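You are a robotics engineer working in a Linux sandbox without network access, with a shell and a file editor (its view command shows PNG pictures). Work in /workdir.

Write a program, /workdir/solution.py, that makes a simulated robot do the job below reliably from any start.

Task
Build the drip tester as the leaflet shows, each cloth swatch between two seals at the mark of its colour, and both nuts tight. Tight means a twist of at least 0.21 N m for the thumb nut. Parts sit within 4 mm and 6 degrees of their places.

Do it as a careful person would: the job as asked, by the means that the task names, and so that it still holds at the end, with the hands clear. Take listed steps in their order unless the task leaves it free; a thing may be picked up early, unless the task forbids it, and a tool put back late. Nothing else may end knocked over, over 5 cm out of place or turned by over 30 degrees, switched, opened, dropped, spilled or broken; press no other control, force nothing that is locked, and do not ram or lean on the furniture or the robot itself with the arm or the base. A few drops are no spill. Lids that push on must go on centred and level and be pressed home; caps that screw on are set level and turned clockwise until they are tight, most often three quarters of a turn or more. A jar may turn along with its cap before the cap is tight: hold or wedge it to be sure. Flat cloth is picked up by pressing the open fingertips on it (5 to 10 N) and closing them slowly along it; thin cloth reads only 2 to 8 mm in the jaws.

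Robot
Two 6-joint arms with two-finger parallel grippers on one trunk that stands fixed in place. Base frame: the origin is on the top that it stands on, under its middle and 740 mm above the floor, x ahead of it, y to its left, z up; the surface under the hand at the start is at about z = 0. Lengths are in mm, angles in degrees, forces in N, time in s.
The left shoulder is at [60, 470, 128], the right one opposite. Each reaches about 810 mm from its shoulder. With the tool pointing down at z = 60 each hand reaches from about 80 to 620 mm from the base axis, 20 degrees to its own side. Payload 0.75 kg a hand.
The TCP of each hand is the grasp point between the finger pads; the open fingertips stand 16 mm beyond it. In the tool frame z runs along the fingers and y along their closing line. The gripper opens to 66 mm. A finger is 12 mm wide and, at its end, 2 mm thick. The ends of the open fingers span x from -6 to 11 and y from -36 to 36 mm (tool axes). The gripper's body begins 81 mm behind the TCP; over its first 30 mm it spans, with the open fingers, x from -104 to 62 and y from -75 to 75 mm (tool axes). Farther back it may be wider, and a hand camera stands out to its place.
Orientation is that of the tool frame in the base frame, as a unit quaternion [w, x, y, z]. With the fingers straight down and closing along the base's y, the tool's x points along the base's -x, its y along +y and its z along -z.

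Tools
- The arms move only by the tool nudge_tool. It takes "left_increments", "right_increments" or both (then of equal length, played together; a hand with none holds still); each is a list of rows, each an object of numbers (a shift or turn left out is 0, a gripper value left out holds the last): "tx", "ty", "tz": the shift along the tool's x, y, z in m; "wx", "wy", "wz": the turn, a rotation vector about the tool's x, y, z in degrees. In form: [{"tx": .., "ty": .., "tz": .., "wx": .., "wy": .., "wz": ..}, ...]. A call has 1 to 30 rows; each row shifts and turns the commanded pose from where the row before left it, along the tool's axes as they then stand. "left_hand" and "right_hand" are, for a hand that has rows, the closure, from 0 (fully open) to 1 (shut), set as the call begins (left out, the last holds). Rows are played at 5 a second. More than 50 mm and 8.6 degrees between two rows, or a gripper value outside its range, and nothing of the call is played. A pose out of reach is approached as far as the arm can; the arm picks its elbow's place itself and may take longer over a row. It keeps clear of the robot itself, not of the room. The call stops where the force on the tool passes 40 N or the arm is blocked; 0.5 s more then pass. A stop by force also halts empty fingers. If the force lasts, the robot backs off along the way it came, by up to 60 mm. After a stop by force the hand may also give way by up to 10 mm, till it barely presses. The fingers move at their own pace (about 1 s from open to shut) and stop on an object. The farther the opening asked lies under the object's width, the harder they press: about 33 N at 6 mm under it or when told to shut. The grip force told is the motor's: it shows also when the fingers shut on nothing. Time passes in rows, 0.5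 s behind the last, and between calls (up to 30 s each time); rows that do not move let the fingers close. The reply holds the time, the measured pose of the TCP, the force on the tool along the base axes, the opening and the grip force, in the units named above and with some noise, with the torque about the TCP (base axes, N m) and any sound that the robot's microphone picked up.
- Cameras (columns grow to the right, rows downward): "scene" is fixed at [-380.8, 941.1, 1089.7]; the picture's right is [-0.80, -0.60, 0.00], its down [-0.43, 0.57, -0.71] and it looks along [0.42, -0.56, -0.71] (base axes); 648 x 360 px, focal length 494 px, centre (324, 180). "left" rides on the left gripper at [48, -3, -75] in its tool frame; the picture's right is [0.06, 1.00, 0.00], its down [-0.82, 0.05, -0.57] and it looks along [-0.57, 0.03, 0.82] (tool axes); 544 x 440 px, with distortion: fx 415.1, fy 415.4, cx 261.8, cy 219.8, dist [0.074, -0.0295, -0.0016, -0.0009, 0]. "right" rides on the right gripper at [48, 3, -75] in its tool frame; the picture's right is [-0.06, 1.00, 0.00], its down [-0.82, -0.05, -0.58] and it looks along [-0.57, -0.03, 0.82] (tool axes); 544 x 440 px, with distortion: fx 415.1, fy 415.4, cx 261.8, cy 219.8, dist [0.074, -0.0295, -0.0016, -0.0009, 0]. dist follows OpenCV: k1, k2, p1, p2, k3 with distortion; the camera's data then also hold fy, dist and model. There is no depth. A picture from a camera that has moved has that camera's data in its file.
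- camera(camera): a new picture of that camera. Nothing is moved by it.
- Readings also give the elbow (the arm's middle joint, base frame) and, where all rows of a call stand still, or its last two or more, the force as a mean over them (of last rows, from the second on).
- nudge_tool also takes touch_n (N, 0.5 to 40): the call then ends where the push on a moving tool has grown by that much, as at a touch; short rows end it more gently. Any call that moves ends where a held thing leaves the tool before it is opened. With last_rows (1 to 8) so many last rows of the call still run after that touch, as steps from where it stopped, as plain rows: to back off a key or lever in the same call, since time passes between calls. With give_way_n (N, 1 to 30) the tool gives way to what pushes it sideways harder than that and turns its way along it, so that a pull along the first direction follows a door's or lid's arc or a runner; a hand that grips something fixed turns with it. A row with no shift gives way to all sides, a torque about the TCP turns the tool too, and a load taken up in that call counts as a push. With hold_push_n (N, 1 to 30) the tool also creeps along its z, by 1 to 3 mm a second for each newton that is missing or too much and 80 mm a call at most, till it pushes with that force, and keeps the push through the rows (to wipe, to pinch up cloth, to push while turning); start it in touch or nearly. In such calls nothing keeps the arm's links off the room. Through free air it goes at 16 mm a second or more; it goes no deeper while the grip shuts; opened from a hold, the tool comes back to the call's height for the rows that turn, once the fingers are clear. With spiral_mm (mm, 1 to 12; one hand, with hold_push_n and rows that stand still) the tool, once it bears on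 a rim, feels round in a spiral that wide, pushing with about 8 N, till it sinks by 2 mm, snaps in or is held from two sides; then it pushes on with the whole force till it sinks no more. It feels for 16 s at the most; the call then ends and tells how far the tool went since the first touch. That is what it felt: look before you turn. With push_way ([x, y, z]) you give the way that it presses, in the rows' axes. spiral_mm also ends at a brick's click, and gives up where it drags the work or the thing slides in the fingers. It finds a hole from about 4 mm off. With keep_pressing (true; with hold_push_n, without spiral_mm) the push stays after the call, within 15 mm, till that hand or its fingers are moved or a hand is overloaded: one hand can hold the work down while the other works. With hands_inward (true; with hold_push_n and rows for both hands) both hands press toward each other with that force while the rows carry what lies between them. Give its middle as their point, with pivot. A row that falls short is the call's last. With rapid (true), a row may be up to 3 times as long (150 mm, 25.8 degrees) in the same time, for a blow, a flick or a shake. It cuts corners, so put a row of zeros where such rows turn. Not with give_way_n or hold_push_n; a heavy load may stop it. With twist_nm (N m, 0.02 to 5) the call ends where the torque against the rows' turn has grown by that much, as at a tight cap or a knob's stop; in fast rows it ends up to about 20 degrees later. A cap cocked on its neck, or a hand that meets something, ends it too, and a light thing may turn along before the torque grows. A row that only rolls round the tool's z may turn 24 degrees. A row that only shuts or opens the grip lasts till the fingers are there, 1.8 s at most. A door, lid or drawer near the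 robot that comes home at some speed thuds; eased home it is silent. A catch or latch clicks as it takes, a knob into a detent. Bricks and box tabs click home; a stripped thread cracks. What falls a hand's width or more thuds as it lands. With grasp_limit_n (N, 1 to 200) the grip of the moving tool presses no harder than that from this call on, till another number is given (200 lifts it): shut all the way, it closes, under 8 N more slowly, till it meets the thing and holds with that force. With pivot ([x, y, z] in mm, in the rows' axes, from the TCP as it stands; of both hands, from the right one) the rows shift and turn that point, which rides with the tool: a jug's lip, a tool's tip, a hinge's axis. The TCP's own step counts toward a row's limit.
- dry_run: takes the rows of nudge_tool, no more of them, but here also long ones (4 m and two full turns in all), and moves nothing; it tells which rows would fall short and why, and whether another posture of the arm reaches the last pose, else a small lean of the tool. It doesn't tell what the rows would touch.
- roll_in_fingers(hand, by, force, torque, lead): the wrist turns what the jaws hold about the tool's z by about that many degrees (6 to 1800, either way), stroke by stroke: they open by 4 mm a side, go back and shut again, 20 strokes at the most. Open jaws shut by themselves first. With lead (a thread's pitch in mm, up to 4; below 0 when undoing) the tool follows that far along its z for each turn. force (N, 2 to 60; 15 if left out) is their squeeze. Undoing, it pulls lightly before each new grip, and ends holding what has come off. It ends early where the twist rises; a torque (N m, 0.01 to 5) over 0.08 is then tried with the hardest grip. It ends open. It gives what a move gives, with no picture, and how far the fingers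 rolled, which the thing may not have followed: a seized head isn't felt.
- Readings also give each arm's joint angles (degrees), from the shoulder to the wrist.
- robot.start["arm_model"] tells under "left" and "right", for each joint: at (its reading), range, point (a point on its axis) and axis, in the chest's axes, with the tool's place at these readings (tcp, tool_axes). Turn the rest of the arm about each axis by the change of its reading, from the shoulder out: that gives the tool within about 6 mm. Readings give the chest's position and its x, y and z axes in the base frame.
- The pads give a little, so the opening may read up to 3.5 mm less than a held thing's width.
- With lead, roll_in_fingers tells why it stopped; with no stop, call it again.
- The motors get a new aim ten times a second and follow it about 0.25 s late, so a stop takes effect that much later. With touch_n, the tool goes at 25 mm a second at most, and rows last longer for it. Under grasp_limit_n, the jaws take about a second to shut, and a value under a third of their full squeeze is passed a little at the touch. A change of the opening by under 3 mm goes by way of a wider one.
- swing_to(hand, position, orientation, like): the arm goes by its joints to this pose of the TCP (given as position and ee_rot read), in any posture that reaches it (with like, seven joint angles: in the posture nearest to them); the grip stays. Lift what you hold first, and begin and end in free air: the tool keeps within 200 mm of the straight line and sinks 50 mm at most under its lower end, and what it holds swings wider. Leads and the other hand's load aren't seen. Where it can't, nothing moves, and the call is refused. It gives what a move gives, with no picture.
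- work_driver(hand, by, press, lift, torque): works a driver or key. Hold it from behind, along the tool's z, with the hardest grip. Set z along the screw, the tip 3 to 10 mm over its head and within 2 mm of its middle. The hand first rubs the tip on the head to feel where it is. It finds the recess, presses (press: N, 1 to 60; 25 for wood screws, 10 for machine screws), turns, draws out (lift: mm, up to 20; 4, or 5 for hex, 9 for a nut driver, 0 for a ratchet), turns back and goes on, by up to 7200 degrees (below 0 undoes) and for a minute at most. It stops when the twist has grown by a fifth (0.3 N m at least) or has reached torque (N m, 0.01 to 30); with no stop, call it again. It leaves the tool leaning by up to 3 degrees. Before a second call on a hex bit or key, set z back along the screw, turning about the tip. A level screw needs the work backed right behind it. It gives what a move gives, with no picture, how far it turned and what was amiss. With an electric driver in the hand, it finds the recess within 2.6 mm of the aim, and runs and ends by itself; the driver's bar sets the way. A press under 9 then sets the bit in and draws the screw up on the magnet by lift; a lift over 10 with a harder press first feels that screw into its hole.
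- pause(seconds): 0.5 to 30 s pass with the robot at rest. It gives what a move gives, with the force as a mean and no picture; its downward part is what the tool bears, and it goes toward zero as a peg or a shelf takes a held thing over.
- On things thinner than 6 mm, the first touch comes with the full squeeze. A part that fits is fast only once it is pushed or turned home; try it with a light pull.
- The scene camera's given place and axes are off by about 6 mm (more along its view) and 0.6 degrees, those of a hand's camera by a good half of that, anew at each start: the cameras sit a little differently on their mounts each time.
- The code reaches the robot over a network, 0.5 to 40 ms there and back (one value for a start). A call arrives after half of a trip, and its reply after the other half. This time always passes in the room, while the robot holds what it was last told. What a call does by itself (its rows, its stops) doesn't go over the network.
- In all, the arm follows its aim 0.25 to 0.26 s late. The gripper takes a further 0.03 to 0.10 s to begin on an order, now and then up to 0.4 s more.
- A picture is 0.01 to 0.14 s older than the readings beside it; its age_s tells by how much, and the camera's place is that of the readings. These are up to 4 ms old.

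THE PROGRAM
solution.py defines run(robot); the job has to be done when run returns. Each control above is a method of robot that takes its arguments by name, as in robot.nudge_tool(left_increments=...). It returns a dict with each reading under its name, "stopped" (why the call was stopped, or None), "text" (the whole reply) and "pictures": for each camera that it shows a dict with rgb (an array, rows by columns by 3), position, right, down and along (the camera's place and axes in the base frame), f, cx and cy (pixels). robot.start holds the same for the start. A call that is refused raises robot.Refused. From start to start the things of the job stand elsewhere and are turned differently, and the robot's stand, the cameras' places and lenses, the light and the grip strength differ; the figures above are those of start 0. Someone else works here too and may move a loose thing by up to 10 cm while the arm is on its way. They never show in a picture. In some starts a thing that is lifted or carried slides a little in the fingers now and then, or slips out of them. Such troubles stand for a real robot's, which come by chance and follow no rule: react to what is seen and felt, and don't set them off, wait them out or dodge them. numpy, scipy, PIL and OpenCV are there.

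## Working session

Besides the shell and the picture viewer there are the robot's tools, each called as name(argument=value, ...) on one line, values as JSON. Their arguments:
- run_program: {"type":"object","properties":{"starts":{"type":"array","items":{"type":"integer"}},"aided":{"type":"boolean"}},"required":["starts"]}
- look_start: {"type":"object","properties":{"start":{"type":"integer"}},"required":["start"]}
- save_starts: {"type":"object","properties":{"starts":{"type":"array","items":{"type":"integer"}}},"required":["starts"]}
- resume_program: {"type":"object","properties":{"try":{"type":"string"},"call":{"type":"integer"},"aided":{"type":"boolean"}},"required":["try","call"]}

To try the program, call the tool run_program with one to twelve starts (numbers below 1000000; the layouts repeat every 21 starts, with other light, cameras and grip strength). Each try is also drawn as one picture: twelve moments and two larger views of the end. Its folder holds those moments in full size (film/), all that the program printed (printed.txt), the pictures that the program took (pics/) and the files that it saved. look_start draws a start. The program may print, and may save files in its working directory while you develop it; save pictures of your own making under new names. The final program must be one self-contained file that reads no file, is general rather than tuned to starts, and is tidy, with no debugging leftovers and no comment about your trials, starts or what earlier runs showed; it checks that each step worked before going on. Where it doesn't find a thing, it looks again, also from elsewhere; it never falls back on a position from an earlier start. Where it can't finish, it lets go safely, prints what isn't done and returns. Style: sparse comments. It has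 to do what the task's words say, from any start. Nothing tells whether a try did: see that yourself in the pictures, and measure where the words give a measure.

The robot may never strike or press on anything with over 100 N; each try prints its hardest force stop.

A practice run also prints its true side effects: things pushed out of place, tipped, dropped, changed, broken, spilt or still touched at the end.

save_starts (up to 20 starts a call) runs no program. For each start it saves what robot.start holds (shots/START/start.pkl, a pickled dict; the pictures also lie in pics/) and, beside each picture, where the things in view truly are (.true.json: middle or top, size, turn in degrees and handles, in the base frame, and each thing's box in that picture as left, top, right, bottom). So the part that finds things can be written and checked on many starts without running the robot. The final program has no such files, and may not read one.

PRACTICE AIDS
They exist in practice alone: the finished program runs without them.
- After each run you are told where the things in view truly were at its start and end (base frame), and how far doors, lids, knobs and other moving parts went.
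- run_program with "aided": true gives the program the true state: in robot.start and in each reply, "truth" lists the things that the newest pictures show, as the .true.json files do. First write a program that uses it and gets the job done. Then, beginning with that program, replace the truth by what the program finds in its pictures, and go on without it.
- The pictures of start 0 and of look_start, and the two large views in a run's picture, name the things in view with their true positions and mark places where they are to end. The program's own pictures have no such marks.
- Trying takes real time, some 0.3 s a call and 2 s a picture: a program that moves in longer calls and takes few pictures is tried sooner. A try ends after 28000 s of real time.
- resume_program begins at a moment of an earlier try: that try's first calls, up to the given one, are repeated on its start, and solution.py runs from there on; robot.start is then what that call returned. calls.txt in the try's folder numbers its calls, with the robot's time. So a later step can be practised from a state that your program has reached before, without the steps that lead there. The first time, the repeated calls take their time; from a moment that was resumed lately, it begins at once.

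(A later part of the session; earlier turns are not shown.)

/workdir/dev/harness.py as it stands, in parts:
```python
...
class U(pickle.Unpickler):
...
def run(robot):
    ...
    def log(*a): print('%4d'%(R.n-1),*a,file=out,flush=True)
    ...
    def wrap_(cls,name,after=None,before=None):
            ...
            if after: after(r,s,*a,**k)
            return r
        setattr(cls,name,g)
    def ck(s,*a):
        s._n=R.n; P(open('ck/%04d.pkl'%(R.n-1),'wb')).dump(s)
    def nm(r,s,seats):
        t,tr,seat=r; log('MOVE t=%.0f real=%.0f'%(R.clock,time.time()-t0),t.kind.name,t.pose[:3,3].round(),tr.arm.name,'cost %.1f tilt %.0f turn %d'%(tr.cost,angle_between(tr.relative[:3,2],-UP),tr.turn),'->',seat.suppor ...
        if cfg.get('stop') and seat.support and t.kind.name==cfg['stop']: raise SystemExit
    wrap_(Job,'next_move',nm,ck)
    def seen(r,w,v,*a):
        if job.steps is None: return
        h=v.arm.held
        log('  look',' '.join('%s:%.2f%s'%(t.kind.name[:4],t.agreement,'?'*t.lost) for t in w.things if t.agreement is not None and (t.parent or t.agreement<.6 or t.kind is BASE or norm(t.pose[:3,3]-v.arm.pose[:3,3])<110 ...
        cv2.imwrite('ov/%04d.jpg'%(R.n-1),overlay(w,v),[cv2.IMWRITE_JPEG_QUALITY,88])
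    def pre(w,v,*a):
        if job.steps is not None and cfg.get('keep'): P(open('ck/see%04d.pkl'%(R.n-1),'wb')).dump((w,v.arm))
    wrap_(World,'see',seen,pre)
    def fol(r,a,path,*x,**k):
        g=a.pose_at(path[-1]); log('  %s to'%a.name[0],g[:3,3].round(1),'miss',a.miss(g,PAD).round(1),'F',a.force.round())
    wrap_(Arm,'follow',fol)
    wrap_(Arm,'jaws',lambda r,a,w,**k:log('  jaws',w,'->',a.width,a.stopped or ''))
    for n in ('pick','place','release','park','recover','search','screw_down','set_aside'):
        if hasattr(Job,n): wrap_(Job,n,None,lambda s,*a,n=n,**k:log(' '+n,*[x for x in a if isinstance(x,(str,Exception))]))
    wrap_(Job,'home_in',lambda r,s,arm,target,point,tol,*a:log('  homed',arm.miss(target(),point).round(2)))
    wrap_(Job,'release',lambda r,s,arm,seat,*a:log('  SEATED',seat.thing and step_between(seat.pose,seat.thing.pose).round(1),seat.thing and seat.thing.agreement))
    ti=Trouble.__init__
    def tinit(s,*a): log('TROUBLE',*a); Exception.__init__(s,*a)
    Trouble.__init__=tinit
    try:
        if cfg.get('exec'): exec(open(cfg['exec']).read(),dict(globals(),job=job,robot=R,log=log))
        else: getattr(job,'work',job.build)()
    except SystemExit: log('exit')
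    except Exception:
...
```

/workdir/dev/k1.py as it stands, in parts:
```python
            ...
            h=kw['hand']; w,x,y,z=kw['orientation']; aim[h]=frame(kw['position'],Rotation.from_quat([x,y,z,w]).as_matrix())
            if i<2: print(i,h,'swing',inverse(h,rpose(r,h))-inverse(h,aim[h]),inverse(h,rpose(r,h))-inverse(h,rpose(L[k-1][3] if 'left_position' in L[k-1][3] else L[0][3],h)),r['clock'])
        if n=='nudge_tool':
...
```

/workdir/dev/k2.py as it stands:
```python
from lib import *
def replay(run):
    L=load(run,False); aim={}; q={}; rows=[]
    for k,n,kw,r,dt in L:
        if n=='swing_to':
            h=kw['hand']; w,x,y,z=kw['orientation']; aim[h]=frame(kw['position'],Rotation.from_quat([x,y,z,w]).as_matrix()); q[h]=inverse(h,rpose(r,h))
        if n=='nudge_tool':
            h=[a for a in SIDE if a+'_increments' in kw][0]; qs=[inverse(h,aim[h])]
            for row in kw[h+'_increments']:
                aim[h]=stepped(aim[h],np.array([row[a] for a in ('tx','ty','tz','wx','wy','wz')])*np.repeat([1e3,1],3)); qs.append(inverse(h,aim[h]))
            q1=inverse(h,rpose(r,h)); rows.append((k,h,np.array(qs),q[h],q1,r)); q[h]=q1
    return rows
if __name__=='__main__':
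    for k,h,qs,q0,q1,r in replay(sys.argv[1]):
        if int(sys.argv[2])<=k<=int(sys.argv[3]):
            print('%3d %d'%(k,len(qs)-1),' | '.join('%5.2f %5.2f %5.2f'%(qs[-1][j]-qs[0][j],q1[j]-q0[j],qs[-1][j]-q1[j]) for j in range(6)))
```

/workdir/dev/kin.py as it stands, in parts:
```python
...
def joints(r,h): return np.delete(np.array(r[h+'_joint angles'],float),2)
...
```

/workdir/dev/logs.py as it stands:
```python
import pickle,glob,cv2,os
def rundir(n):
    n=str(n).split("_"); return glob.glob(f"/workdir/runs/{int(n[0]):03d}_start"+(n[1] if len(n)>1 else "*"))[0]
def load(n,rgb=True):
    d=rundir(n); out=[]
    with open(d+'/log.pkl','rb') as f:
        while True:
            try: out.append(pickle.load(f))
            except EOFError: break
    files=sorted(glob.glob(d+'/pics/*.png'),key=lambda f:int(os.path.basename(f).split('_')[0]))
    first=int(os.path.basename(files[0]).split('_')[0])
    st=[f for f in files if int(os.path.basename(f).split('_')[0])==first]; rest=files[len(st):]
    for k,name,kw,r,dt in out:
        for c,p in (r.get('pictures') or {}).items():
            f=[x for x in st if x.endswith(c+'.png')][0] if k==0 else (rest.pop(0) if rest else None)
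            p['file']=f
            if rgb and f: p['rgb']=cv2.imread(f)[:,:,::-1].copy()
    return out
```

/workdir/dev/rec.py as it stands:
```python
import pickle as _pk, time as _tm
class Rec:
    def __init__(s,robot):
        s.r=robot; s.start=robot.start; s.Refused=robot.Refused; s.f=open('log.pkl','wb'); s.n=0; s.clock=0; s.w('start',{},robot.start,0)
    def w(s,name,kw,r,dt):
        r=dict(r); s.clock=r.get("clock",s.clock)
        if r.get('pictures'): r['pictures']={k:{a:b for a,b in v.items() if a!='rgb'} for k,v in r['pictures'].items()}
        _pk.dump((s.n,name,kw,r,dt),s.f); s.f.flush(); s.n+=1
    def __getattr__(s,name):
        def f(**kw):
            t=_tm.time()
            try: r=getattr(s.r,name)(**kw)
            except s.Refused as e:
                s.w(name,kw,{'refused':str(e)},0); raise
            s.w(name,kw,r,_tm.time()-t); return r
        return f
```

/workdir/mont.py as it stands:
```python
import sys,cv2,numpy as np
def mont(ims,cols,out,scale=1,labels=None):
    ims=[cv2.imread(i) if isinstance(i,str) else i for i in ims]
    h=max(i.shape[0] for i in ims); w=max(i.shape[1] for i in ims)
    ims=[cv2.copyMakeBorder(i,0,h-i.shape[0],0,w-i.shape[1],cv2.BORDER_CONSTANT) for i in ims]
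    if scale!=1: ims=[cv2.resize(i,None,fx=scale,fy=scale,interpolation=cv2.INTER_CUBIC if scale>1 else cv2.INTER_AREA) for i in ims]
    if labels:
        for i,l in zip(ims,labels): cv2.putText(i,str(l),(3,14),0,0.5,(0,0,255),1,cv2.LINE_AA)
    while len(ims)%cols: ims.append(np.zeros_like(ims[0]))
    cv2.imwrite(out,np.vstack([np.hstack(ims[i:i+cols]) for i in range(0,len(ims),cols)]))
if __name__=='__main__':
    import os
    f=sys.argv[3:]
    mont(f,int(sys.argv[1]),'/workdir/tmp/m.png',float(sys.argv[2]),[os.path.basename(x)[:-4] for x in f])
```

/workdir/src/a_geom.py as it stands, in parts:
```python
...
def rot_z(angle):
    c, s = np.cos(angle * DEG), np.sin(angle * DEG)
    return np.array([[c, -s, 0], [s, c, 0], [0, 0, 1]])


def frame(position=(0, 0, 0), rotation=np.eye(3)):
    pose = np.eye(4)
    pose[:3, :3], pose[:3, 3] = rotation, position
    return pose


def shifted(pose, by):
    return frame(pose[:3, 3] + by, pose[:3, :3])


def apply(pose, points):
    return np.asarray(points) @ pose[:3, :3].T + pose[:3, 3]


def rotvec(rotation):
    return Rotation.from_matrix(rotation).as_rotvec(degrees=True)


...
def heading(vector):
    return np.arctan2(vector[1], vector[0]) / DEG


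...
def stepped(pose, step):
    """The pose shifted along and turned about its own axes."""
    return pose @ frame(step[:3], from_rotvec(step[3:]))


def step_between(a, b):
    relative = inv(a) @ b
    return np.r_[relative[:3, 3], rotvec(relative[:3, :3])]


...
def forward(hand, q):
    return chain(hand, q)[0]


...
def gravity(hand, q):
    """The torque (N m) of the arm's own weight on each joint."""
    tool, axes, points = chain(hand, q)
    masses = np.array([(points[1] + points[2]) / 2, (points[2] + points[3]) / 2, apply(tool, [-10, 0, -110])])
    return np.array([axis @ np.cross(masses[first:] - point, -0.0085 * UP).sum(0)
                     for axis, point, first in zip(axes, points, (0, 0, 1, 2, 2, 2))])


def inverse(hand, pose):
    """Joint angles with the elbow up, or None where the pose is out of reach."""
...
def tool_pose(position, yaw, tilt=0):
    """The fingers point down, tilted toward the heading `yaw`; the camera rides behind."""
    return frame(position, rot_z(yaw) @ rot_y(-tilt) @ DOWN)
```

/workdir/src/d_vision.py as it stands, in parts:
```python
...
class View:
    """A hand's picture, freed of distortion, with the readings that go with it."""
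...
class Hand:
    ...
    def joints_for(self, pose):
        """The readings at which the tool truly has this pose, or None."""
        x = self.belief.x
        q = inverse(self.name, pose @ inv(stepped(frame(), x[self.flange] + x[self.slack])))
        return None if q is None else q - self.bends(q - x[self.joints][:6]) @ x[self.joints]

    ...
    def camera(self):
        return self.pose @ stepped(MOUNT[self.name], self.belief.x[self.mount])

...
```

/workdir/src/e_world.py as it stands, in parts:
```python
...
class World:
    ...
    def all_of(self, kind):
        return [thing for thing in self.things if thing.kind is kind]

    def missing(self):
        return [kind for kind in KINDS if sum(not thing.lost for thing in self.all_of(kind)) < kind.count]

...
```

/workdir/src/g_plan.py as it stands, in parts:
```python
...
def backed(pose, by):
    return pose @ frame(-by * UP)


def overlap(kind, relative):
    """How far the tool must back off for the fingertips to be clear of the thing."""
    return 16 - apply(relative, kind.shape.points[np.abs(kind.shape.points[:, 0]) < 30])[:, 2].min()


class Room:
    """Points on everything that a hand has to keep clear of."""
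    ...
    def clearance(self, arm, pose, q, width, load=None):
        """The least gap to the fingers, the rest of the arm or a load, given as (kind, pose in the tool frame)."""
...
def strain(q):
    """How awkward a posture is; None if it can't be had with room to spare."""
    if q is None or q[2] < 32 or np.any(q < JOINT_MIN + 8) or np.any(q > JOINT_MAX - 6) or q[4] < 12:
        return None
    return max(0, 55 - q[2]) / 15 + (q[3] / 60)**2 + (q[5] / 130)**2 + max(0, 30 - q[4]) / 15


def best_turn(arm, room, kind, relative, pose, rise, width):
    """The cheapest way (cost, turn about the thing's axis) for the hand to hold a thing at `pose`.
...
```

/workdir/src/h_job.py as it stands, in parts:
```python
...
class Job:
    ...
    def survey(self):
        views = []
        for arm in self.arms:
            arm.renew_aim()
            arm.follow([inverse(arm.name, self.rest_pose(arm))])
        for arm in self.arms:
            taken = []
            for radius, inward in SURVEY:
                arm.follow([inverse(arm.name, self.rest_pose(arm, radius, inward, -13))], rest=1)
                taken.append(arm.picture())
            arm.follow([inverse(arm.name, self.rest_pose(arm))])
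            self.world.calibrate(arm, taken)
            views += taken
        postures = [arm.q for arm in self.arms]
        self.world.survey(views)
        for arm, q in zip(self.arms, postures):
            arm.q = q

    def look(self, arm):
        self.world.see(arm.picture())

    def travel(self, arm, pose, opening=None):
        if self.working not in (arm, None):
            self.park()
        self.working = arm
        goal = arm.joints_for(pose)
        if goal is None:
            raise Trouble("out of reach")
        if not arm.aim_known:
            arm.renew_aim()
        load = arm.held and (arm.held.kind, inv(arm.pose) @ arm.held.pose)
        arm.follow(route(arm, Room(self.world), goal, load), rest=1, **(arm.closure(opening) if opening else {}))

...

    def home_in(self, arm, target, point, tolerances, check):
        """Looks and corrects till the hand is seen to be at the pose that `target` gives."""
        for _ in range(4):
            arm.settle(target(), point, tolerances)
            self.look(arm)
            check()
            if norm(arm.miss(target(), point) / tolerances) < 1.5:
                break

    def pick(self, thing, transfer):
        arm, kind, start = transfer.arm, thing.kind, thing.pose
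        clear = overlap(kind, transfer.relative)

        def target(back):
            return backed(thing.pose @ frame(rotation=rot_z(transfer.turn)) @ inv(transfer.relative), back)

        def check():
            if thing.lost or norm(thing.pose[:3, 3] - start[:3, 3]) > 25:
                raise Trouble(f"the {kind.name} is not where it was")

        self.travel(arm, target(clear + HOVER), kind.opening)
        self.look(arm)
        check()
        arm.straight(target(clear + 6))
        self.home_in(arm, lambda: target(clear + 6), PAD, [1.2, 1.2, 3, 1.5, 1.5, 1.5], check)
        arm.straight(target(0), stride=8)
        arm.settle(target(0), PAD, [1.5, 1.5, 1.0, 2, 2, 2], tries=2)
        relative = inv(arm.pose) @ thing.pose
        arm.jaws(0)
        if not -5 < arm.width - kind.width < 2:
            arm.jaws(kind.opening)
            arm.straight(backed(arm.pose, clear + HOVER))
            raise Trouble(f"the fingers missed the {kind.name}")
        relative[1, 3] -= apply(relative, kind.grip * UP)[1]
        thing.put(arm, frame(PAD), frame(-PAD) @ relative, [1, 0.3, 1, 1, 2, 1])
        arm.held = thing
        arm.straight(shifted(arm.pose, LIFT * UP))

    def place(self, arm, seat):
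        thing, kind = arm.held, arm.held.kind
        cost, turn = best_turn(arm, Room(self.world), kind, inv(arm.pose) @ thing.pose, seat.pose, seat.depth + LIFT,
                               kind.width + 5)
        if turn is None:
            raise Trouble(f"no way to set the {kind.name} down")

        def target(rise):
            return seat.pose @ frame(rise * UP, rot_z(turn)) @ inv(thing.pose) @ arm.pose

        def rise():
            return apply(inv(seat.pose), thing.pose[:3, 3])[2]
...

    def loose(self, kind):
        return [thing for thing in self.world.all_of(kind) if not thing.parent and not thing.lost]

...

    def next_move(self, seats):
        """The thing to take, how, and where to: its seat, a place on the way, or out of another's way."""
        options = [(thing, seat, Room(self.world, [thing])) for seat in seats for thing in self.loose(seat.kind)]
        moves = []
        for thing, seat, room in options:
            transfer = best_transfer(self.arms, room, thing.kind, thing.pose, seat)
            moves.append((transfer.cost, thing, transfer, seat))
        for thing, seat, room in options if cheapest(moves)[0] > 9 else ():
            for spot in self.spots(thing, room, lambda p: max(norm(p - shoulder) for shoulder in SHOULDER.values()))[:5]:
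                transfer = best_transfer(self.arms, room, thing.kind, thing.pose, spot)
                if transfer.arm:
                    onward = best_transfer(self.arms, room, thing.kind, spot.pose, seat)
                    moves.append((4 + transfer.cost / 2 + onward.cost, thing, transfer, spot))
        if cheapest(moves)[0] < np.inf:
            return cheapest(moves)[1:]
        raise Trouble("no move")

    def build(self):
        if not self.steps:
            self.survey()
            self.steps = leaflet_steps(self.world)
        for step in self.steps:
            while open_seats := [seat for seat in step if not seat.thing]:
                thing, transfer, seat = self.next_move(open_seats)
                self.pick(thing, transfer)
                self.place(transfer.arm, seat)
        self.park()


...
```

```bash
cd /workdir/dev; cat > ../src/f_arm.py <<'E'


# --------------------------------------------------------------------- arm

class Trouble(Exception):
    """A step did not work."""


class Arm(Hand):
    """Moves a hand to true poses in spite of the give and the friction in its joints.

    A joint comes to rest short of its aim by its sag and its play; both are learnt from move to move.
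    """

    SAG = np.array([0, 0.17, 0.2, 0, 0, 0])
    PLAY = np.array([0.3, 0.55, 0.5, 0.12, 0.12, 0.25])
    DRIFT = np.array([[0.04, 0.3, 0.35, 0.03, 0.1, 0.03], [0.05, 0.08, 0.08, 0.02, 0.02, 0.03]]).T
    SCATTER = np.array([0.08, 0.09, 0.09, 0.2, 0.2, 0.25])

    def __init__(self, robot, belief, name):
        super().__init__(belief, name)
        self.robot, self.stopped = robot, None
        self.lag, self.lag_cov = np.c_[np.zeros(6), self.PLAY], np.zeros((6, 2, 2))
        self.doubt_lag(1.5)
        self.read(robot.start)
        self.forget_aim()

    def read(self, reply):
        w, x, y, z = reply[f"{self.name}_ee_rot"]
        q = inverse(self.name, frame(reply[f"{self.name}_position"], Rotation.from_quat([x, y, z, w]).as_matrix()))
        told = np.delete(reply[f"{self.name}_joint angles"], 2)
        self.q = q if q is not None and np.abs(q - told).max() < 1 else told
        self.width, self.force = reply[f"{self.name}_grip_width"], np.array(reply[f"{self.name}_force"])
        self.stopped = reply.get("stopped")
        return reply

    def aim_for(self, q, way=0):
        return q - self.SAG * gravity(self.name, q) + self.lag[:, 0] + way * self.lag[:, 1]

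    def doubt_lag(self, share):
        self.lag_cov += (share * self.DRIFT[..., None])**2 * np.eye(2)

    def learn_lag(self, way, scatter):
        rates = np.c_[np.ones(6), way] * np.abs(way)[:, None]
        shared = np.einsum("jab,jb->ja", self.lag_cov, rates)
        gain = shared / ((shared * rates).sum(1) + scatter**2)[:, None]
        self.lag = self.lag + gain * np.clip(self.aim - self.aim_for(self.q, way), -0.8, 0.8)[:, None]
        self.lag[:, 1] = np.clip(self.lag[:, 1], 0.3 * self.PLAY, 1.8 * self.PLAY)
        self.lag_cov = self.lag_cov - gain[:, :, None] * shared[:, None]

    def forget_aim(self):
        self.aim, self.aim_known = self.aim_for(self.q), False

    def renew_aim(self):
        """After a stop the robot's own aim is unknown; a swing to where the hand is sets it."""
        aim = self.aim_for(self.q)
        pose = forward(self.name, aim)
        x, y, z, w = Rotation.from_matrix(pose[:3, :3]).as_quat()
        try:
            self.read(self.robot.swing_to(hand=self.name, position=pose[:3, 3].tolist(), orientation=[w, x, y, z],
                                          like=np.insert(aim, 2, 0).tolist()))
        except self.robot.Refused:
            return
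        self.aim, self.aim_known = aim, not self.stopped

    def send(self, steps, **options):
        rows = [dict(zip(("tx", "ty", "tz", "wx", "wy", "wz"), (step * np.repeat([1e-3, 1], 3)).tolist())) for step in steps]
        for first in range(0, len(rows), 30):
            reply = self.read(self.robot.nudge_tool(**{f"{self.name}_increments": rows[first:first + 30]}, **options))
            if self.stopped:
                self.forget_aim()
                break
        return reply

    def steer(self, aims, **options):
        poses = [forward(self.name, q) for q in [self.aim, *aims]]
        self.aim = aims[-1]
        self.send([step_between(a, b) for a, b in zip(poses, poses[1:])], **options)
        if np.abs(self.aim - self.q).max() > 6:
            self.forget_aim()
        if self.stopped:
            raise Trouble(f"the {self.name} arm was stopped: {self.stopped}")

    def follow(self, path, stride=45.0, touching=False, **options):
        """Goes through these joint readings, and eases into the last."""

        def between(start, end):
            poses = [forward(self.name, q) for q in np.linspace(start, end, 5)]
            steps = np.array([step_between(a, b) for a, b in zip(poses, poses[1:])])
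            count = 4 * max(norm(steps[:, :3], axis=1).max() / stride, norm(steps[:, 3:], axis=1).max() / 7.8)
            return list(np.linspace(start, end, int(count) + 2)[1:])

        aims, at, way, before = [self.aim], self.q, np.zeros(6), self.q
        for goal in path:
            moving = np.abs(goal - at) > 0.04
            way = np.where(moving, np.sign(goal - at), way)
            start, end = (np.where(moving, self.aim_for(q, way), aims[-1]) for q in (at, goal))
            if len(aims) == 1 and np.abs(start - self.aim)[:3].max() > 0.3:
                aims += between(self.aim, start)
            aims += between(aims[-1], end)
            at = goal
        if norm(aims[-1] - aims[-2]) > 1.5:
            aims[-1:] = [aims[-2] + share * (aims[-1] - aims[-2]) for share in (0.6, 0.9, 1)]
        self.steer(aims[1:], **options)
        self.doubt_lag(0.1 + min(norm(at - before) / 40, 1))
        if self.aim_known and not touching:
            self.learn_lag(way, self.SCATTER * (1 + stride / 30 + 2 * ~moving))

    def straight(self, pose, stride=12.0, touching=False):
        start = self.pose
        count = int(norm(pose[:3, 3] - start[:3, 3]) / 30) + 1
        path = [self.joints_for(stepped(start, k / count * step_between(start, pose))) for k in range(1, count + 1)]
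        if any(goal is None for goal in path):
            raise Trouble("out of reach")
        self.follow(path, stride, touching)

    def relax(self):
        """Stops pressing on whatever the hand touches."""
        self.steer([self.aim_for(self.q)])

    def miss(self, pose, point):
        """How far a point of the tool must still shift, and the tool turn, in base axes."""
        now = self.pose
        return np.r_[apply(pose, point) - apply(now, point), rotvec(pose[:3, :3] @ now[:3, :3].T)]

    def settle(self, pose, point, tolerances, tries=3):
        for _ in range(tries):
            if norm(self.miss(pose, point) / tolerances) < 1:
                break
            self.straight(pose, stride=5)

    def closure(self, width):
        return {f"{self.name}_hand": float(np.clip(1 - width / (OPEN + 0.6), 0, 1) * (width < OPEN))}

    def jaws(self, width):
        self.send([np.zeros(6)], **self.closure(width))
        self.doubt_lag(0.5)

    def picture(self):
        return View(self.robot.camera(camera=self.name)["pictures"][self.name], self)
E
python - <<'E'
p='../src/h_job.py'; s=open(p).read()
s=s.replace(", rest=1)",")").replace(", rest=1,",",")
a=s.index("    def home_in("); b=s.index("    def loose(")
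s=s[:a]+'''    def pick(self, thing, transfer):
        arm, kind, start = transfer.arm, thing.kind, thing.pose
        clear = overlap(kind, transfer.relative)

        def target(back):
            return backed(thing.pose @ frame(rotation=rot_z(transfer.turn)) @ inv(transfer.relative), back)

        def check():
            self.look(arm)
            if thing.lost or norm(thing.pose[:3, 3] - start[:3, 3]) > 25:
                raise Trouble(f"the {kind.name} is not where it was")

        self.travel(arm, target(clear + HOVER), kind.opening)
        check()
        arm.straight(target(clear + 8))
        check()
        arm.straight(target(clear + 2), stride=5)
        arm.settle(target(clear + 2), PAD, [1.8, 1.8, 4, 2, 2, 2])
        arm.straight(target(0), stride=8)
        arm.settle(target(0), PAD, [2, 2, 1.5, 2, 2, 2], tries=2)
        relative = inv(arm.pose) @ thing.pose
        arm.jaws(0)
        if not -5 < arm.width - kind.width < 2:
            arm.jaws(kind.opening)
            arm.straight(backed(arm.pose, clear + HOVER))
            raise Trouble(f"the fingers missed the {kind.name}")
        relative[1, 3] -= apply(relative, kind.grip * UP)[1]
        thing.put(arm, frame(PAD), frame(-PAD) @ relative, [1, 0.3, 1, 1, 2, 1])
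        arm.held = thing
        arm.straight(shifted(arm.pose, LIFT * UP))

    def place(self, arm, seat):
        thing, kind = arm.held, arm.held.kind
        cost, turn = best_turn(arm, Room(self.world), kind, inv(arm.pose) @ thing.pose, seat.pose, seat.depth + LIFT,
                               kind.width + 5)
        if turn is None:
            raise Trouble(f"no way to set the {kind.name} down")

        def target(rise):
            return seat.pose @ frame(rise * UP, rot_z(turn)) @ inv(thing.pose) @ arm.pose

        def foot():
            return (inv(arm.pose) @ thing.pose)[:3, 3]

        def rise():
            return apply(inv(seat.pose), thing.pose[:3, 3])[2]

        self.travel(arm, target(seat.depth + LIFT))
        self.look(arm)
        across = max(0.8 * seat.play, 1)
        tolerances = [across, across, 4, 1.5, 1.5, 8 if kind.round else across / (kind.high[0] * DEG)]
        for attempt in range(4):
            arm.straight(target(seat.depth + 11))
            self.look(arm)
            arm.straight(target(seat.depth + 4), stride=5)
            arm.settle(target(seat.depth + 4), foot(), tolerances)
            log("  homed", arm.miss(target(seat.depth + 4), foot()).round(2))
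            goal = max(seat.depth - 8, -3)
            arm.straight(target(goal), stride=4, touching=True)
            log("  rise", rise(), goal)
            if rise() < max(goal + 4.5, 1.5):
                break
        else:
            raise Trouble(f"the {kind.name} does not go in")
        if kind is NUT:
            raise SystemExit
        if goal > -3:
            arm.straight(target(-3), stride=10, touching=True)
            log("  rise", rise())
        self.release(arm, seat)

    def release(self, arm, seat):
        thing, kind = arm.held, arm.held.kind
        clear = overlap(kind, inv(arm.pose) @ thing.pose)
        arm.relax()
        arm.jaws(kind.width + 6)
        arm.held = None
        if seat.support:
            thing.put(seat.support, seat.place, frame(), np.array([0.7, 0.7, 0.3, 0.5, 0.5, 0.3 * (not kind.round)]) * seat.play)
        else:
            thing.put(None, seat.place, frame(), [2, 2, 0, 0, 0, 2 * (not kind.round)])
        thing.dropped = False
        arm.straight(backed(arm.pose, clear + HOVER))
        self.look(arm)
        seat.thing = thing

'''+s[b:]
s=s.replace('''                thing, transfer, seat = self.next_move(open_seats)
                self.pick(thing, transfer)
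                self.place(transfer.arm, seat)
''','''                self.search([seat.kind for seat in open_seats])
                thing, transfer, seat = self.next_move(open_seats)
                try:
                    self.pick(thing, transfer)
                except Trouble:
                    continue
                self.place(transfer.arm, seat)
''')
s=s.replace('''    def next_move(''','''    def vantage(self, point, avoid):
        """An arm and a pose from which its camera looks down on a point, unlike the poses to avoid."""
        ways = []
        for arm, tilt, turn, height in itertools.product(self.arms, (0, 20, 40), (0, -40, 40), (220, 290)):
            rotation = tool_pose(point, heading(point - SHOULDER[arm.name]) + turn, tilt)[:3, :3]
            sight = rotation @ [-0.42, 0, 0.9]
            pose = frame(point + sight * height / sight[2], rotation)
            cost = strain(arm.joints_for(pose))
            if cost is not None and all(norm(pose[:3, 3] - other[:3, 3]) > 45 for other in avoid):
                ways.append((cost + tilt / 20 + abs(turn) / 40 + height / 100 + (arm is not self.working), arm, pose))
        room = Room(self.world)
        for _, arm, pose in sorted(ways, key=lambda way: way[0]):
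            if room.clearance(arm, pose, arm.joints_for(pose), OPEN) > 25:
                return arm, pose
        return None, None

    def search(self, kinds):
        """Looks round where things of these kinds were last seen, then all over the table."""
        gone = [thing.pose[:3, 3] * [1, 1, 0] for kind in kinds for thing in self.world.all_of(kind) if thing.lost]
        points = [point + rot_z(turn) @ [far, 0, 0] for point in gone for far, turn in
                  [(0, 0), (90, 0), (90, 120), (90, 240)]]
        grid = [np.array([x, y, 0.0]) for x in (60, 250, 440, 620) for y in range(-600, 601, 200)]
        points += sorted(grid, key=lambda point: min([norm(point - place) for place in gone] or [point[1]])) * 2
        tried = []
        for point in points:
            if not set(kinds) & set(self.world.missing()):
                return
            arm, pose = self.vantage(point, tried)
            if arm:
                tried.append(pose)
                self.travel(arm, pose, OPEN)
                self.look(arm)
        raise Trouble(f"not found: {', '.join(kind.name for kind in self.world.missing())}")

    def next_move(''')
open(p,'w').write(s)
p='harness.py'; s=open(p).read()
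s=s.replace("    wrap_(Job,'home_in',lambda r,s,arm,target,point,tol,*a:log('  homed',arm.miss(target(),point).round(2)))\n","")
s=s.replace("'recover','search',","'recover','vantage',").replace("wrap_(Job,'next_move',nm,ck)","wrap_(Job,'next_move',nm); wrap_(Job,'search',None,ck)")
s=s.replace("def fol(r,a,path,*x,**k):\n","def fol(r,a,path,*x,**k):\n        if job.steps is None: return\n")
open(p,'w').write(s)
E
echo '{"stop":"nut","keep":1}' > cfg.json
```

```text
(no output)
```

run_program(starts=[9], aided=true)

```text
start 9: the program ran to its end; ended at 474 s after 345 calls; force stops 1, the hardest at 44 N; side effects: none; picture: runs/010_start9/film.png
truly, at the start (base frame, mm): drip tester base middle [211.0, -88.0, 63.0], turned -105.0 degrees; white lower plate middle [429.0, 41.0, 17.0], turned -91.0 degrees; teal upper plate middle [428.0, -235.0, 14.0], turned -87.0 degrees; tube yoke middle [524.0, -447.0, 9.0], turned 44.0 degrees; drip cup middle [241.0, 114.0, 18.0], turned -70.0 degrees; spacer sleeve middle [276.0, 221.0, 25.0], turned -23.0 degrees; rubber seal middle [342.0, 4.0, 4.0], turned 95.0 degrees; rubber seal middle [341.0, 237.0, 4.0], turned -116.0 degrees; blue swatch hoop middle [79.0, -290.0, 4.0], turned -56.0 degrees; water tube middle [269.0, -566.0, 60.0], turned 120.0 degrees; funnel middle [136.0, 218.0, 28.0], turned -47.0 degrees; drip cup middle [432.0, 399.0, 18.0], turned 113.0 degrees; spacer sleeve middle [143.0, 136.0, 25.0], turned -108.0 degrees; rubber seal middle [338.0, 100.0, 4.0], turned -91.0 degrees; rubber seal middle [193.0, 351.0, 4.0], turned 152.0 degrees; orange swatch hoop middle [273.0, -288.0, 4.0], turned -68.0 degrees
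truly, at the end (base frame, mm): drip tester base middle [211.0, -89.0, 63.0], turned -105.0 degrees; white lower plate middle [211.0, -88.0, 81.0], turned -105.0 degrees; teal upper plate middle [211.0, -88.0, 112.0], turned -105.0 degrees; tube yoke middle [524.0, -447.0, 9.0], turned 44.0 degrees; rubber seal middle [201.0, -126.0, 78.0], turned 93.0 degrees; rubber seal middle [222.0, -49.0, 94.0], turned -175.0 degrees; blue swatch hoop middle [221.0, -50.0, 86.0], turned -55.0 degrees; water tube middle [269.0, -566.0, 60.0], turned 120.0 degrees; funnel middle [136.0, 218.0, 28.0], turned -47.0 degrees; rubber seal middle [222.0, -50.0, 78.0], turned 84.0 degrees; orange swatch hoop middle [201.0, -127.0, 86.0], turned -23.0 degrees; water tube middle [391.0, -405.0, 60.0], turned -174.0 degrees; funnel middle [633.0, 224.0, 28.0], turned 130.0 degrees; thumb nut middle [275.0, -373.0, 8.0], turned 97.0 degrees; thumb nut middle [187.0, -553.0, 8.0], turned -88.0 degrees; funnel block middle [418.0, 255.0, 13.0], turned -90.0 degrees
calls 346 real 628
```

```bash
cd /workdir; grep -E "MOVE|homed|rise|SEATED|TROUBLE|jaws 0|vantage|END" runs/010_start9/trace.txt | cut -c1-130 | sed 's/  */ /g'
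```

```text
 38 MOVE t=48 real=62 sleeve [141. 135. 0.] left cost 0.6 tilt 10 turn 285 -> base [-106.6 0. 13.4]
 45 jaws 0 -> 18.4 
 52 homed [-0.12 0.19 1.77 -0.12 0.21 0.06]
 53 rise 106.23597216864385 105.6
 54 rise 1.4155640021576144
 58 SEATED [-0. 0. 0. 0. 0. 0.] None
 58 MOVE t=83 real=102 sleeve [274. 221. 0.] left cost 0.2 tilt 10 turn 315 -> table [120. 0. 0.]
 65 jaws 0 -> 17.4 
 71 homed [-1.05 0.02 0.03 0.06 0.14 0.22]
 72 rise -1.0565443363349303 -3
 76 SEATED [-0.6 -0.3 0. 0. 0. 0. ] 0.9166666666666666
 76 MOVE t=110 real=136 sleeve [119. -0. 0.] right cost 0.7 tilt 10 turn 75 -> base [106.6 0. 13.4]
 84 jaws 0 -> 18.9 
 91 homed [ 0.82 0.14 0.58 0.17 0.09 -0.12]
 92 rise 105.76054414708035 105.6
 93 rise 0.9721930655923785
 97 SEATED [0. 0. 0. 0. 0. 0.] None
 97 MOVE t=146 real=182 cup [430. 402. 0.] left cost 1.0 tilt 10 turn 345 -> base [-40. 0. 13.4]
 105 jaws 0 -> 38.4 
 112 homed [-0.58 -0.78 0.56 -0.15 0.08 -0.18]
 113 rise 1.2850004730891467 -3
 117 SEATED [ 0.1 0.2 0.8 0.5 -0.6 -0. ] 0.8518518518518519
 117 MOVE t=174 real=217 cup [240. 113. 0.] left cost 2.1 tilt 20 turn 315 -> base [40. 0. 13.4]
 124 jaws 0 -> 38.7 
 130 homed [-1.23 -0.4 -2.16 -0. 0.13 0.06]
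 131 rise 1.1044681542871917 -3
 135 SEATED [ 0.9 0.5 1.1 0.2 -0.5 0. ] 1.0
 135 MOVE t=197 real=248 white plate [431. 42. 0.] left cost 2.8 tilt 20 turn 180 -> base [ 0. 0. 63.4]
 142 jaws 0 -> 55.2 
 149 homed [-0.24 0.11 0.38 -0.18 -0.04 0.04]
 150 rise 61.89165018039861 55.6
 153 homed [-0.33 -0.85 2.01 -0.12 -0.09 0.08]
 154 rise 57.42838138245832 55.6
 155 rise 2.1803312143131492
 159 SEATED [ 0.6 0.6 0.8 0.2 -0.3 -0. ] 1.0
 159 MOVE t=229 real=299 seal [189. 351. 0.] left cost 0.7 tilt 10 turn 315 -> white plate [-40. 0. 10.]
 168 jaws 0 -> 0.0 
 170 TROUBLE the fingers missed the seal
 170 MOVE t=247 real=317 seal [189. 351. 0.] left cost 0.7 tilt 10 turn 315 -> white plate [-40. 0. 10.]
 182 jaws 0 -> 0.0 
 184 TROUBLE the fingers missed the seal
 184 MOVE t=265 real=335 seal [191. 345. 0.] left cost 0.7 tilt 10 turn 315 -> white plate [-40. 0. 10.]
 193 TROUBLE the left arm was stopped: stopped in row 6 (left hand): the force on the tool passed its limit at 44 N (the readings 
 193 MOVE t=277 real=349 seal [198. 338. 0.] left cost 0.7 tilt 10 turn 315 -> white plate [-40. 0. 10.]
 203 jaws 0 -> 42.4 
 212 homed [-0.35 -1.13 3.15 -0.35 0.15 -0.02]
 213 rise 12.067992905963308 11.7
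 214 rise 0.037291703227225526
 218 SEATED [ 0.2 0.2 -0.1 0. 0. -0. ] 0.5967741935483871
 218 MOVE t=308 real=393 seal [344. 4. 0.] right cost 0.9 tilt 10 turn 75 -> white plate [40. 0. 10.]
 226 jaws 0 -> 42.2 
 232 homed [-0.03 0.57 0.89 -0.06 -0.04 0.12]
 233 rise 13.684433031033265 11.7
 234 rise 1.2179980485764759
 238 SEATED [-0.2 -0.8 -0.1 -0. 0. 0. ] 0.7666666666666667
 238 MOVE t=337 real=430 blue hoop [ 80. -293. 0.] right cost 0.6 tilt 10 turn 75 -> white plate [-40. 0. 18.]
 247 jaws 0 -> 42.4 
 256 homed [ 0.71 -0.35 0.29 0.07 0.14 0.18]
 257 rise 3.5246060881764407 3.6999999999999993
 258 rise -0.8233949942095222
 262 SEATED [ 0.4 -0.1 -0.1 -0. -0. -0. ] 0.78125
 262 MOVE t=364 real=468 orange hoop [ 276. -290. 0.] right cost 0.6 tilt 10 turn 30 -> white plate [40. 0. 18.]
 269 jaws 0 -> 42.5 
 275 homed [ 0.92 -0.04 0.73 0.33 -0.1 -0. ]
 276 rise 4.052442598068524 3.6999999999999993
 277 rise -0.31626471183348315
 281 SEATED [ 0.4 -0.1 -0.1 -0. -0. 0. ] 0.5277777777777778
 281 MOVE t=388 real=506 seal [340. 238. 0.] left cost 0.3 tilt 10 turn 315 -> white plate [-40. 0. 26.]
 289 jaws 0 -> 42.0 
 296 homed [ 0.14 0.44 1.45 -0.01 -0.23 -0.06]
 297 rise -0.7391425372633478 -3
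 301 SEATED [-0.8 0.3 -0.2 -0.1 0.1 0. ] 0.6666666666666666
 301 MOVE t=416 real=544 seal [339. 101. 0.] right cost 2.7 tilt 20 turn 75 -> white plate [40. 0. 26.]
 313 jaws 0 -> 41.5 
 319 homed [ 0.23 0.18 0.54 0.07 -0.01 -0.16]
 320 rise -0.38815452799188677 -3
 324 SEATED [ 0.4 0.4 -0.2 -0. -0.2 -0. ] 0.7903225806451613
 324 MOVE t=447 real=585 teal plate [ 432. -235. 0.] right cost 0.4 tilt 10 turn 0 -> base [ 0. 0. 97.4]
 331 jaws 0 -> 55.6 
 339 homed [ 0.42 0.08 0.08 0.07 -0.09 0.01]
 340 rise 20.77676646931819 21.599999999999994
 341 rise 2.824682595112435
 345 SEATED [-1.2 0.3 0.7 -0.1 0.4 0. ] 0.89
 345 MOVE t=474 real=628 nut [ 279. -374. 0.] right cost 0.0 tilt 0 turn 30 -> base [106.6 0. 107.4]
 345 END t=474 real=628
```

View /workdir/runs/010_start9/film.png

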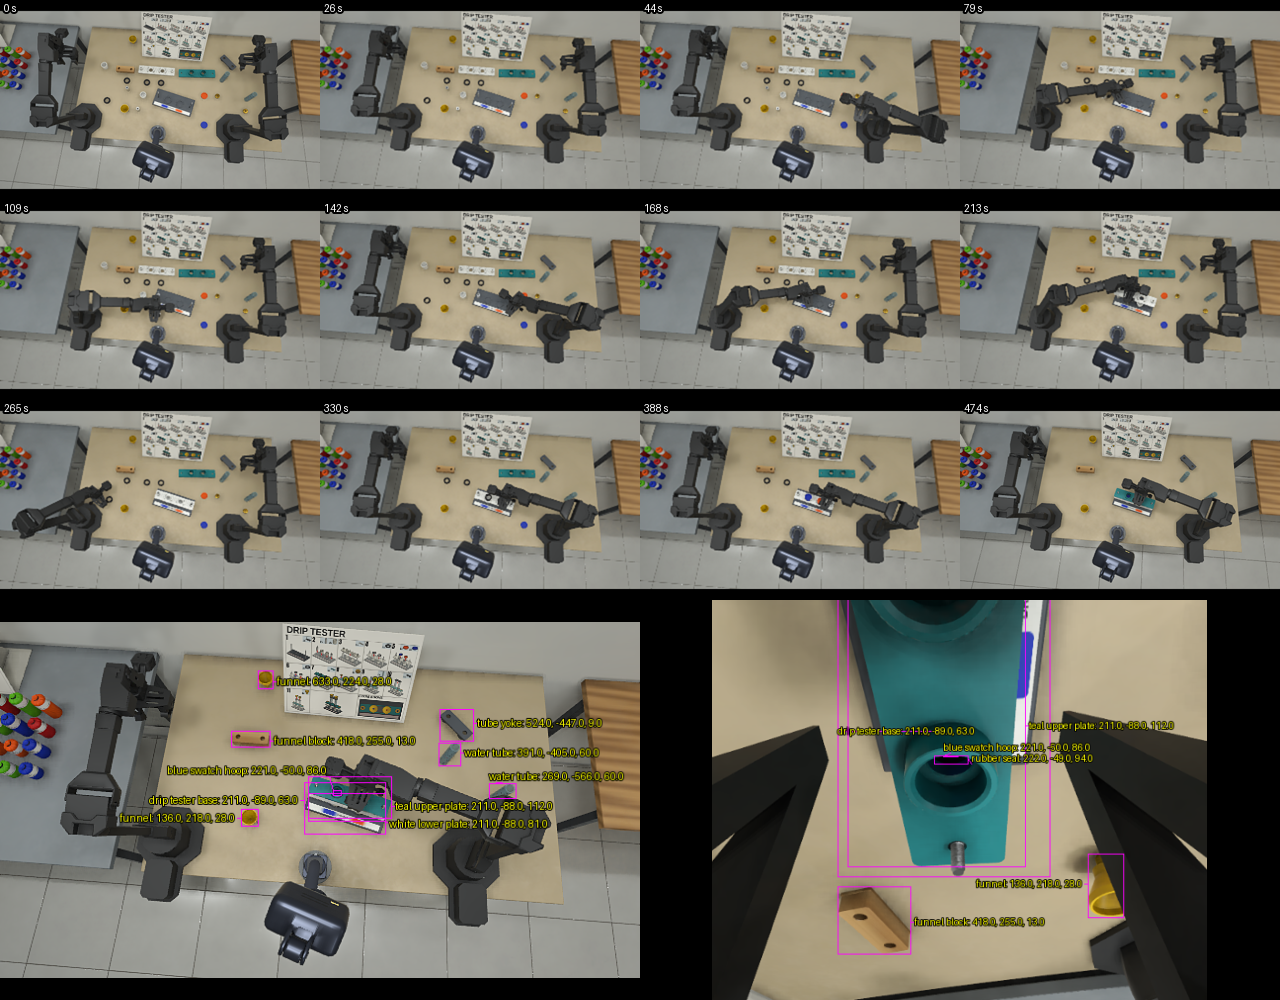

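```bash
cd /workdir; awk '$1>=159 && $1<=204' runs/010_start9/trace.txt | cut -c1-200 | sed 's/  */ /g'; cat > dev/ov.py <<'E'
import sys; sys.path[:0]=['/workdir','/workdir/dev']
from mont import *
from logs import rundir
d=rundir(sys.argv[1]); cols=int(sys.argv[2]); sc=float(sys.argv[3])
mont([f'{d}/ov/{int(a):04d}.jpg' for a in sys.argv[4:]],cols,'/workdir/tmp/m.png',sc,sys.argv[4:])
E
ls runs/010_start9/ov | tr '\n' ' ' | sed 's/.jpg//g' | cut -c100-260
```

```text
 159 look base:0.99 whit:1.00 
 159 SEATED [ 0.6 0.6 0.8 0.2 -0.3 -0. ] 1.0
 159 MOVE t=229 real=299 seal [189. 351. 0.] left cost 0.7 tilt 10 turn 315 -> white plate [-40. 0. 10.]
 159 pick
 160 l to [184.1 356.1 57.3] miss [-2.4 -0.7 1.9 -0.1 -0.3 0.1] F [ 0. -0. 2.]
 161 look seal:1.00 
 162 l to [187.1 353.6 35.6] miss [-0.8 -0. 0.8 -0.4 0.1 -0. ] F [ 1. -0. 1.]
 163 look seal:0.99 
 164 l to [187.7 352.9 29.7] miss [-0.6 0.4 -0.4 0.1 0.1 0. ] F [-0. 0. 1.]
 165 l to [189. 351.5 18.6] miss [ 0.7 -0.1 -9.2 0.4 0.2 -0.2] F [1. 1. 1.]
 166 l to [189. 351.5 18.6] miss [ 3.1 -1.7 -8.9 0.2 -0.1 0.3] F [ 0. -1. 0.]
 167 l to [189. 351.5 18.6] miss [ 5.9 -4. -7.4 -0.6 -0.5 -0. ] F [0. 0. 1.]
 168 jaws 0 -> 0.0 
 169 jaws 56 -> 55.1 
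 170 l to [179.4 360.7 64.6] miss [ 4.7 -1.6 -9. 0.5 -0.3 0.5] F [-0. -0. -2.]
 170 TROUBLE the fingers missed the seal
 170 MOVE t=247 real=317 seal [189. 351. 0.] left cost 0.7 tilt 10 turn 315 -> white plate [-40. 0. 10.]
 170 pick
 171 l to [184.2 356.4 57.3] miss [ 5.9 -4.6 -4.1 -0.8 -1.1 -0.1] F [ 0. -0. 1.]
 172 look seal:1.00 
 173 l to [188.6 346.7 35.6] miss [ 7.6 -6.7 -2. -1.7 -1.6 -0.3] F [1. 0. 2.]
 174 look seal:0.99 
 175 l to [189.2 346.1 29.7] miss [ 9.7 -6.9 -0.1 -1.7 -2.1 -0.2] F [-1. -1. 1.]
 176 l to [189.2 346.1 29.7] miss [ 7.9 -7.3 1. -2. -2. -0. ] F [-1. 2. -1.]
 177 l to [189.2 346.1 29.7] miss [ 7.9 -6.7 1. -1.7 -2. -0.2] F [-1. 1. -1.]
 178 l to [189.2 346.1 29.7] miss [ 7.5 -6.6 1. -1.8 -2.1 -0.1] F [-0. 1. -1.]
 179 l to [190.6 344.7 18.7] miss [ 12.3 -11.9 -4.8 -2.8 -3. 0. ] F [-0. -0. 2.]
 180 l to [190.6 344.7 18.7] miss [ 12.4 -12.1 -4.6 -2.8 -3. 0. ] F [-0. -0. 2.]
 181 l to [190.6 344.7 18.7] miss [ 12.5 -12.2 -4.5 -2.8 -3. 0. ] F [ 0. -1. 1.]
 182 jaws 0 -> 0.0 
 183 jaws 56 -> 55.1 
 184 l to [175.1 359.4 61. ] miss [-0.5 -0.9 1.3 0.2 0. -0.6] F [-1. -1. -2.]
 184 TROUBLE the fingers missed the seal
 184 MOVE t=265 real=335 seal [191. 345. 0.] left cost 0.7 tilt 10 turn 315 -> white plate [-40. 0. 10.]
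 184 pick
 186 l to [185.8 349.5 57.3] miss [ 3.3 -5.3 13.2 -1.9 -2. -0.3] F [0. 0. 1.]
 187 look seal:0.97 
 188 l to [195.4 339.7 35.6] miss [ 1.9 -3.7 10.1 -1.5 -1.3 -0.1] F [-1. 2. 0.]
 189 look seal:0.97 
 190 l to [196. 339.1 29.7] miss [-1. 1. 2.4 0.3 0.3 0.5] F [ 1. -2. -0.]
 191 l to [196. 339.1 29.7] miss [-2.4 0.4 0.8 0.6 0.6 -0.1] F [ 0. 1. -2.]
 192 l to [196. 339.1 29.7] miss [-1.4 0.1 -0.2 0.5 0.4 -0.2] F [ 0. 1. -1.]
 193 TROUBLE the left arm was stopped: stopped in row 6 (left hand): the force on the tool passed its limit at 44 N (the readings are from after the stop); the commanded pose is now the measured one
 193 MOVE t=277 real=349 seal [198. 338. 0.] left cost 0.7 tilt 10 turn 315 -> white plate [-40. 0. 10.]
 193 pick
 195 l to [192.6 342.5 57.3] miss [-0.5 1.3 -0.6 0.3 0.1 0.2] F [ 0. 2. -2.]
 196 look seal:1.00 
 197 l to [195.1 340.1 35.7] miss [-0.1 0.3 4.6 -0.4 -0.6 -0.1] F [ 1. -0. 0.]
 198 look seal:1.00 
 199 l to [195.7 339.4 29.8] miss [-1.8 1.9 -1.6 0.7 0.5 -0.2] F [ 1. -1. 0.]
 200 l to [195.7 339.4 29.8] miss [ 0.2 -1. 3.8 -0.5 -0.5 -0.1] F [-0. -0. 2.]
 201 l to [195.7 339.4 29.8] miss [-0.5 1.1 -1.1 0.3 0.3 0. ] F [-0. 0. -2.]
 202 l to [197.1 338. 18.7] miss [-1.7 -0.8 0. -0.2 -0.1 -0.5] F [-6. 5. 19.]
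 203 jaws 0 -> 42.4 
 204 l to [199.4 338.8 43.8] miss [-1.2 0.9 -0.1 0.5 0. 0.3] F [ 0. 0. -2.]
 204 place
 0119 0121 0127 0129 0135 0137 0139 0145 0147 0152 0159 0161 0163 0172 0174 0187 0189 0196 0198 0206 0208 0218 0221 0223 0229 0231 0238 0240 0242 0250 0252 0262 
```

```bash
cd /workdir/dev; python - <<'E'
from k2 import *
L=load('10',False)
for k in (164,165,166,179,186,193,202):
    r=L[k][3]; t=r['text'].split('\n'); print(k,r['left_joint angles'],r['left_position'],[x for x in t if not x.startswith(('left_','right_','clock','chest'))], r['stopped'])
for k,h,qs,q0,q1,r in replay('10'):
    if 160<=k<=167: print(k,qs[-1],q1)
E
python ov.py 10 2 .6 163 189
```

```text
164 [43.5, -28.3, 0.0, 159.2, -1.4, 37.0, -3.9] [192.0, 348.9, 28.8] ["left joints allow a turn about the tool's z of: [30.0, -40.0]"] None
165 [43.5, -27.7, 0.0, 159.4, -1.1, 36.1, -3.9] [192.0, 348.0, 26.6] ["left hand out of reach, approached as far as the arm can: row 2 (row 2: the arm would meet the robot's body; short by 4.0 mm and 0.0 degrees)", "left joints allow a turn about the tool's z of: [40.0, -40.0]"] None
166 [43.5, -28.1, 0.0, 159.7, -1.0, 36.4, -4.4] [189.7, 349.7, 26.2] ["left joints allow a turn about the tool's z of: [30.0, 0.0]"] None
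179 [44.7, -25.8, 0.0, 158.8, -1.4, 39.1, -2.7] [183.1, 352.6, 21.7] ["left hand out of reach, approached as far as the arm can: row 5 (row 5: the arm would meet the robot's body; short by 4.0 mm and 1.0 degrees)", "left joints allow a turn about the tool's z of: [30.0, -30.0]"] None
186 [44.1, -30.3, 0.0, 156.8, -1.4, 44.3, -2.9] [187.2, 351.4, 42.0] ["left joints allow a turn about the tool's z of: [30.0, -30.0]"] None
193 [44.8, -21.3, 0.0, 157.2, -1.6, 32.5, -2.3] [200.9, 334.5, 18.0] ["left joints allow a turn about the tool's z of: [50.0, -50.0]", 'stops so far: 1, the hardest at 44 N', 'stopped in row 6 (left hand): the force on the tool passed its limit at 44 N (the readings are from after the stop); the commanded pose is now the measured one'] stopped in row 6 (left hand): the force on the tool passed its limit at 44 N (the readings are from after the stop); the commanded pose is now the measured one
202 [44.8, -21.0, 0.0, 157.1, -2.0, 32.2, -1.8] [202.4, 334.0, 17.8] ["left joints allow a turn about the tool's z of: [50.0, -50.0]", 'stops so far: 1, the hardest at 44 N'] None
160 [ 43.34 -34.52 156.59  -1.7   46.09  -3.84] [ 42.69 -34.33 156.66  -1.23  45.99  -4.83]
162 [ 43.43 -29.83 158.8   -1.7   38.67  -3.99] [ 43.58 -29.48 158.73  -1.8   38.87  -3.58]
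164 [ 43.1  -28.51 159.35  -1.01  36.73  -4.33] [ 43.44 -28.31 159.24  -1.35  36.96  -4.  ]
165 [ 43.5  -25.38 160.24  -0.97  32.75  -3.79] [ 43.49 -27.76 159.5   -1.15  35.98  -3.83]
166 [ 43.5  -25.01 160.56  -1.34  32.6   -4.33] [ 43.4  -28.19 159.8   -0.82  36.42  -4.69]
167 [ 43.5  -24.63 160.73  -1.42  32.45  -3.81] [ 44.08 -28.17 160.04  -1.67  36.91  -3.08]
```

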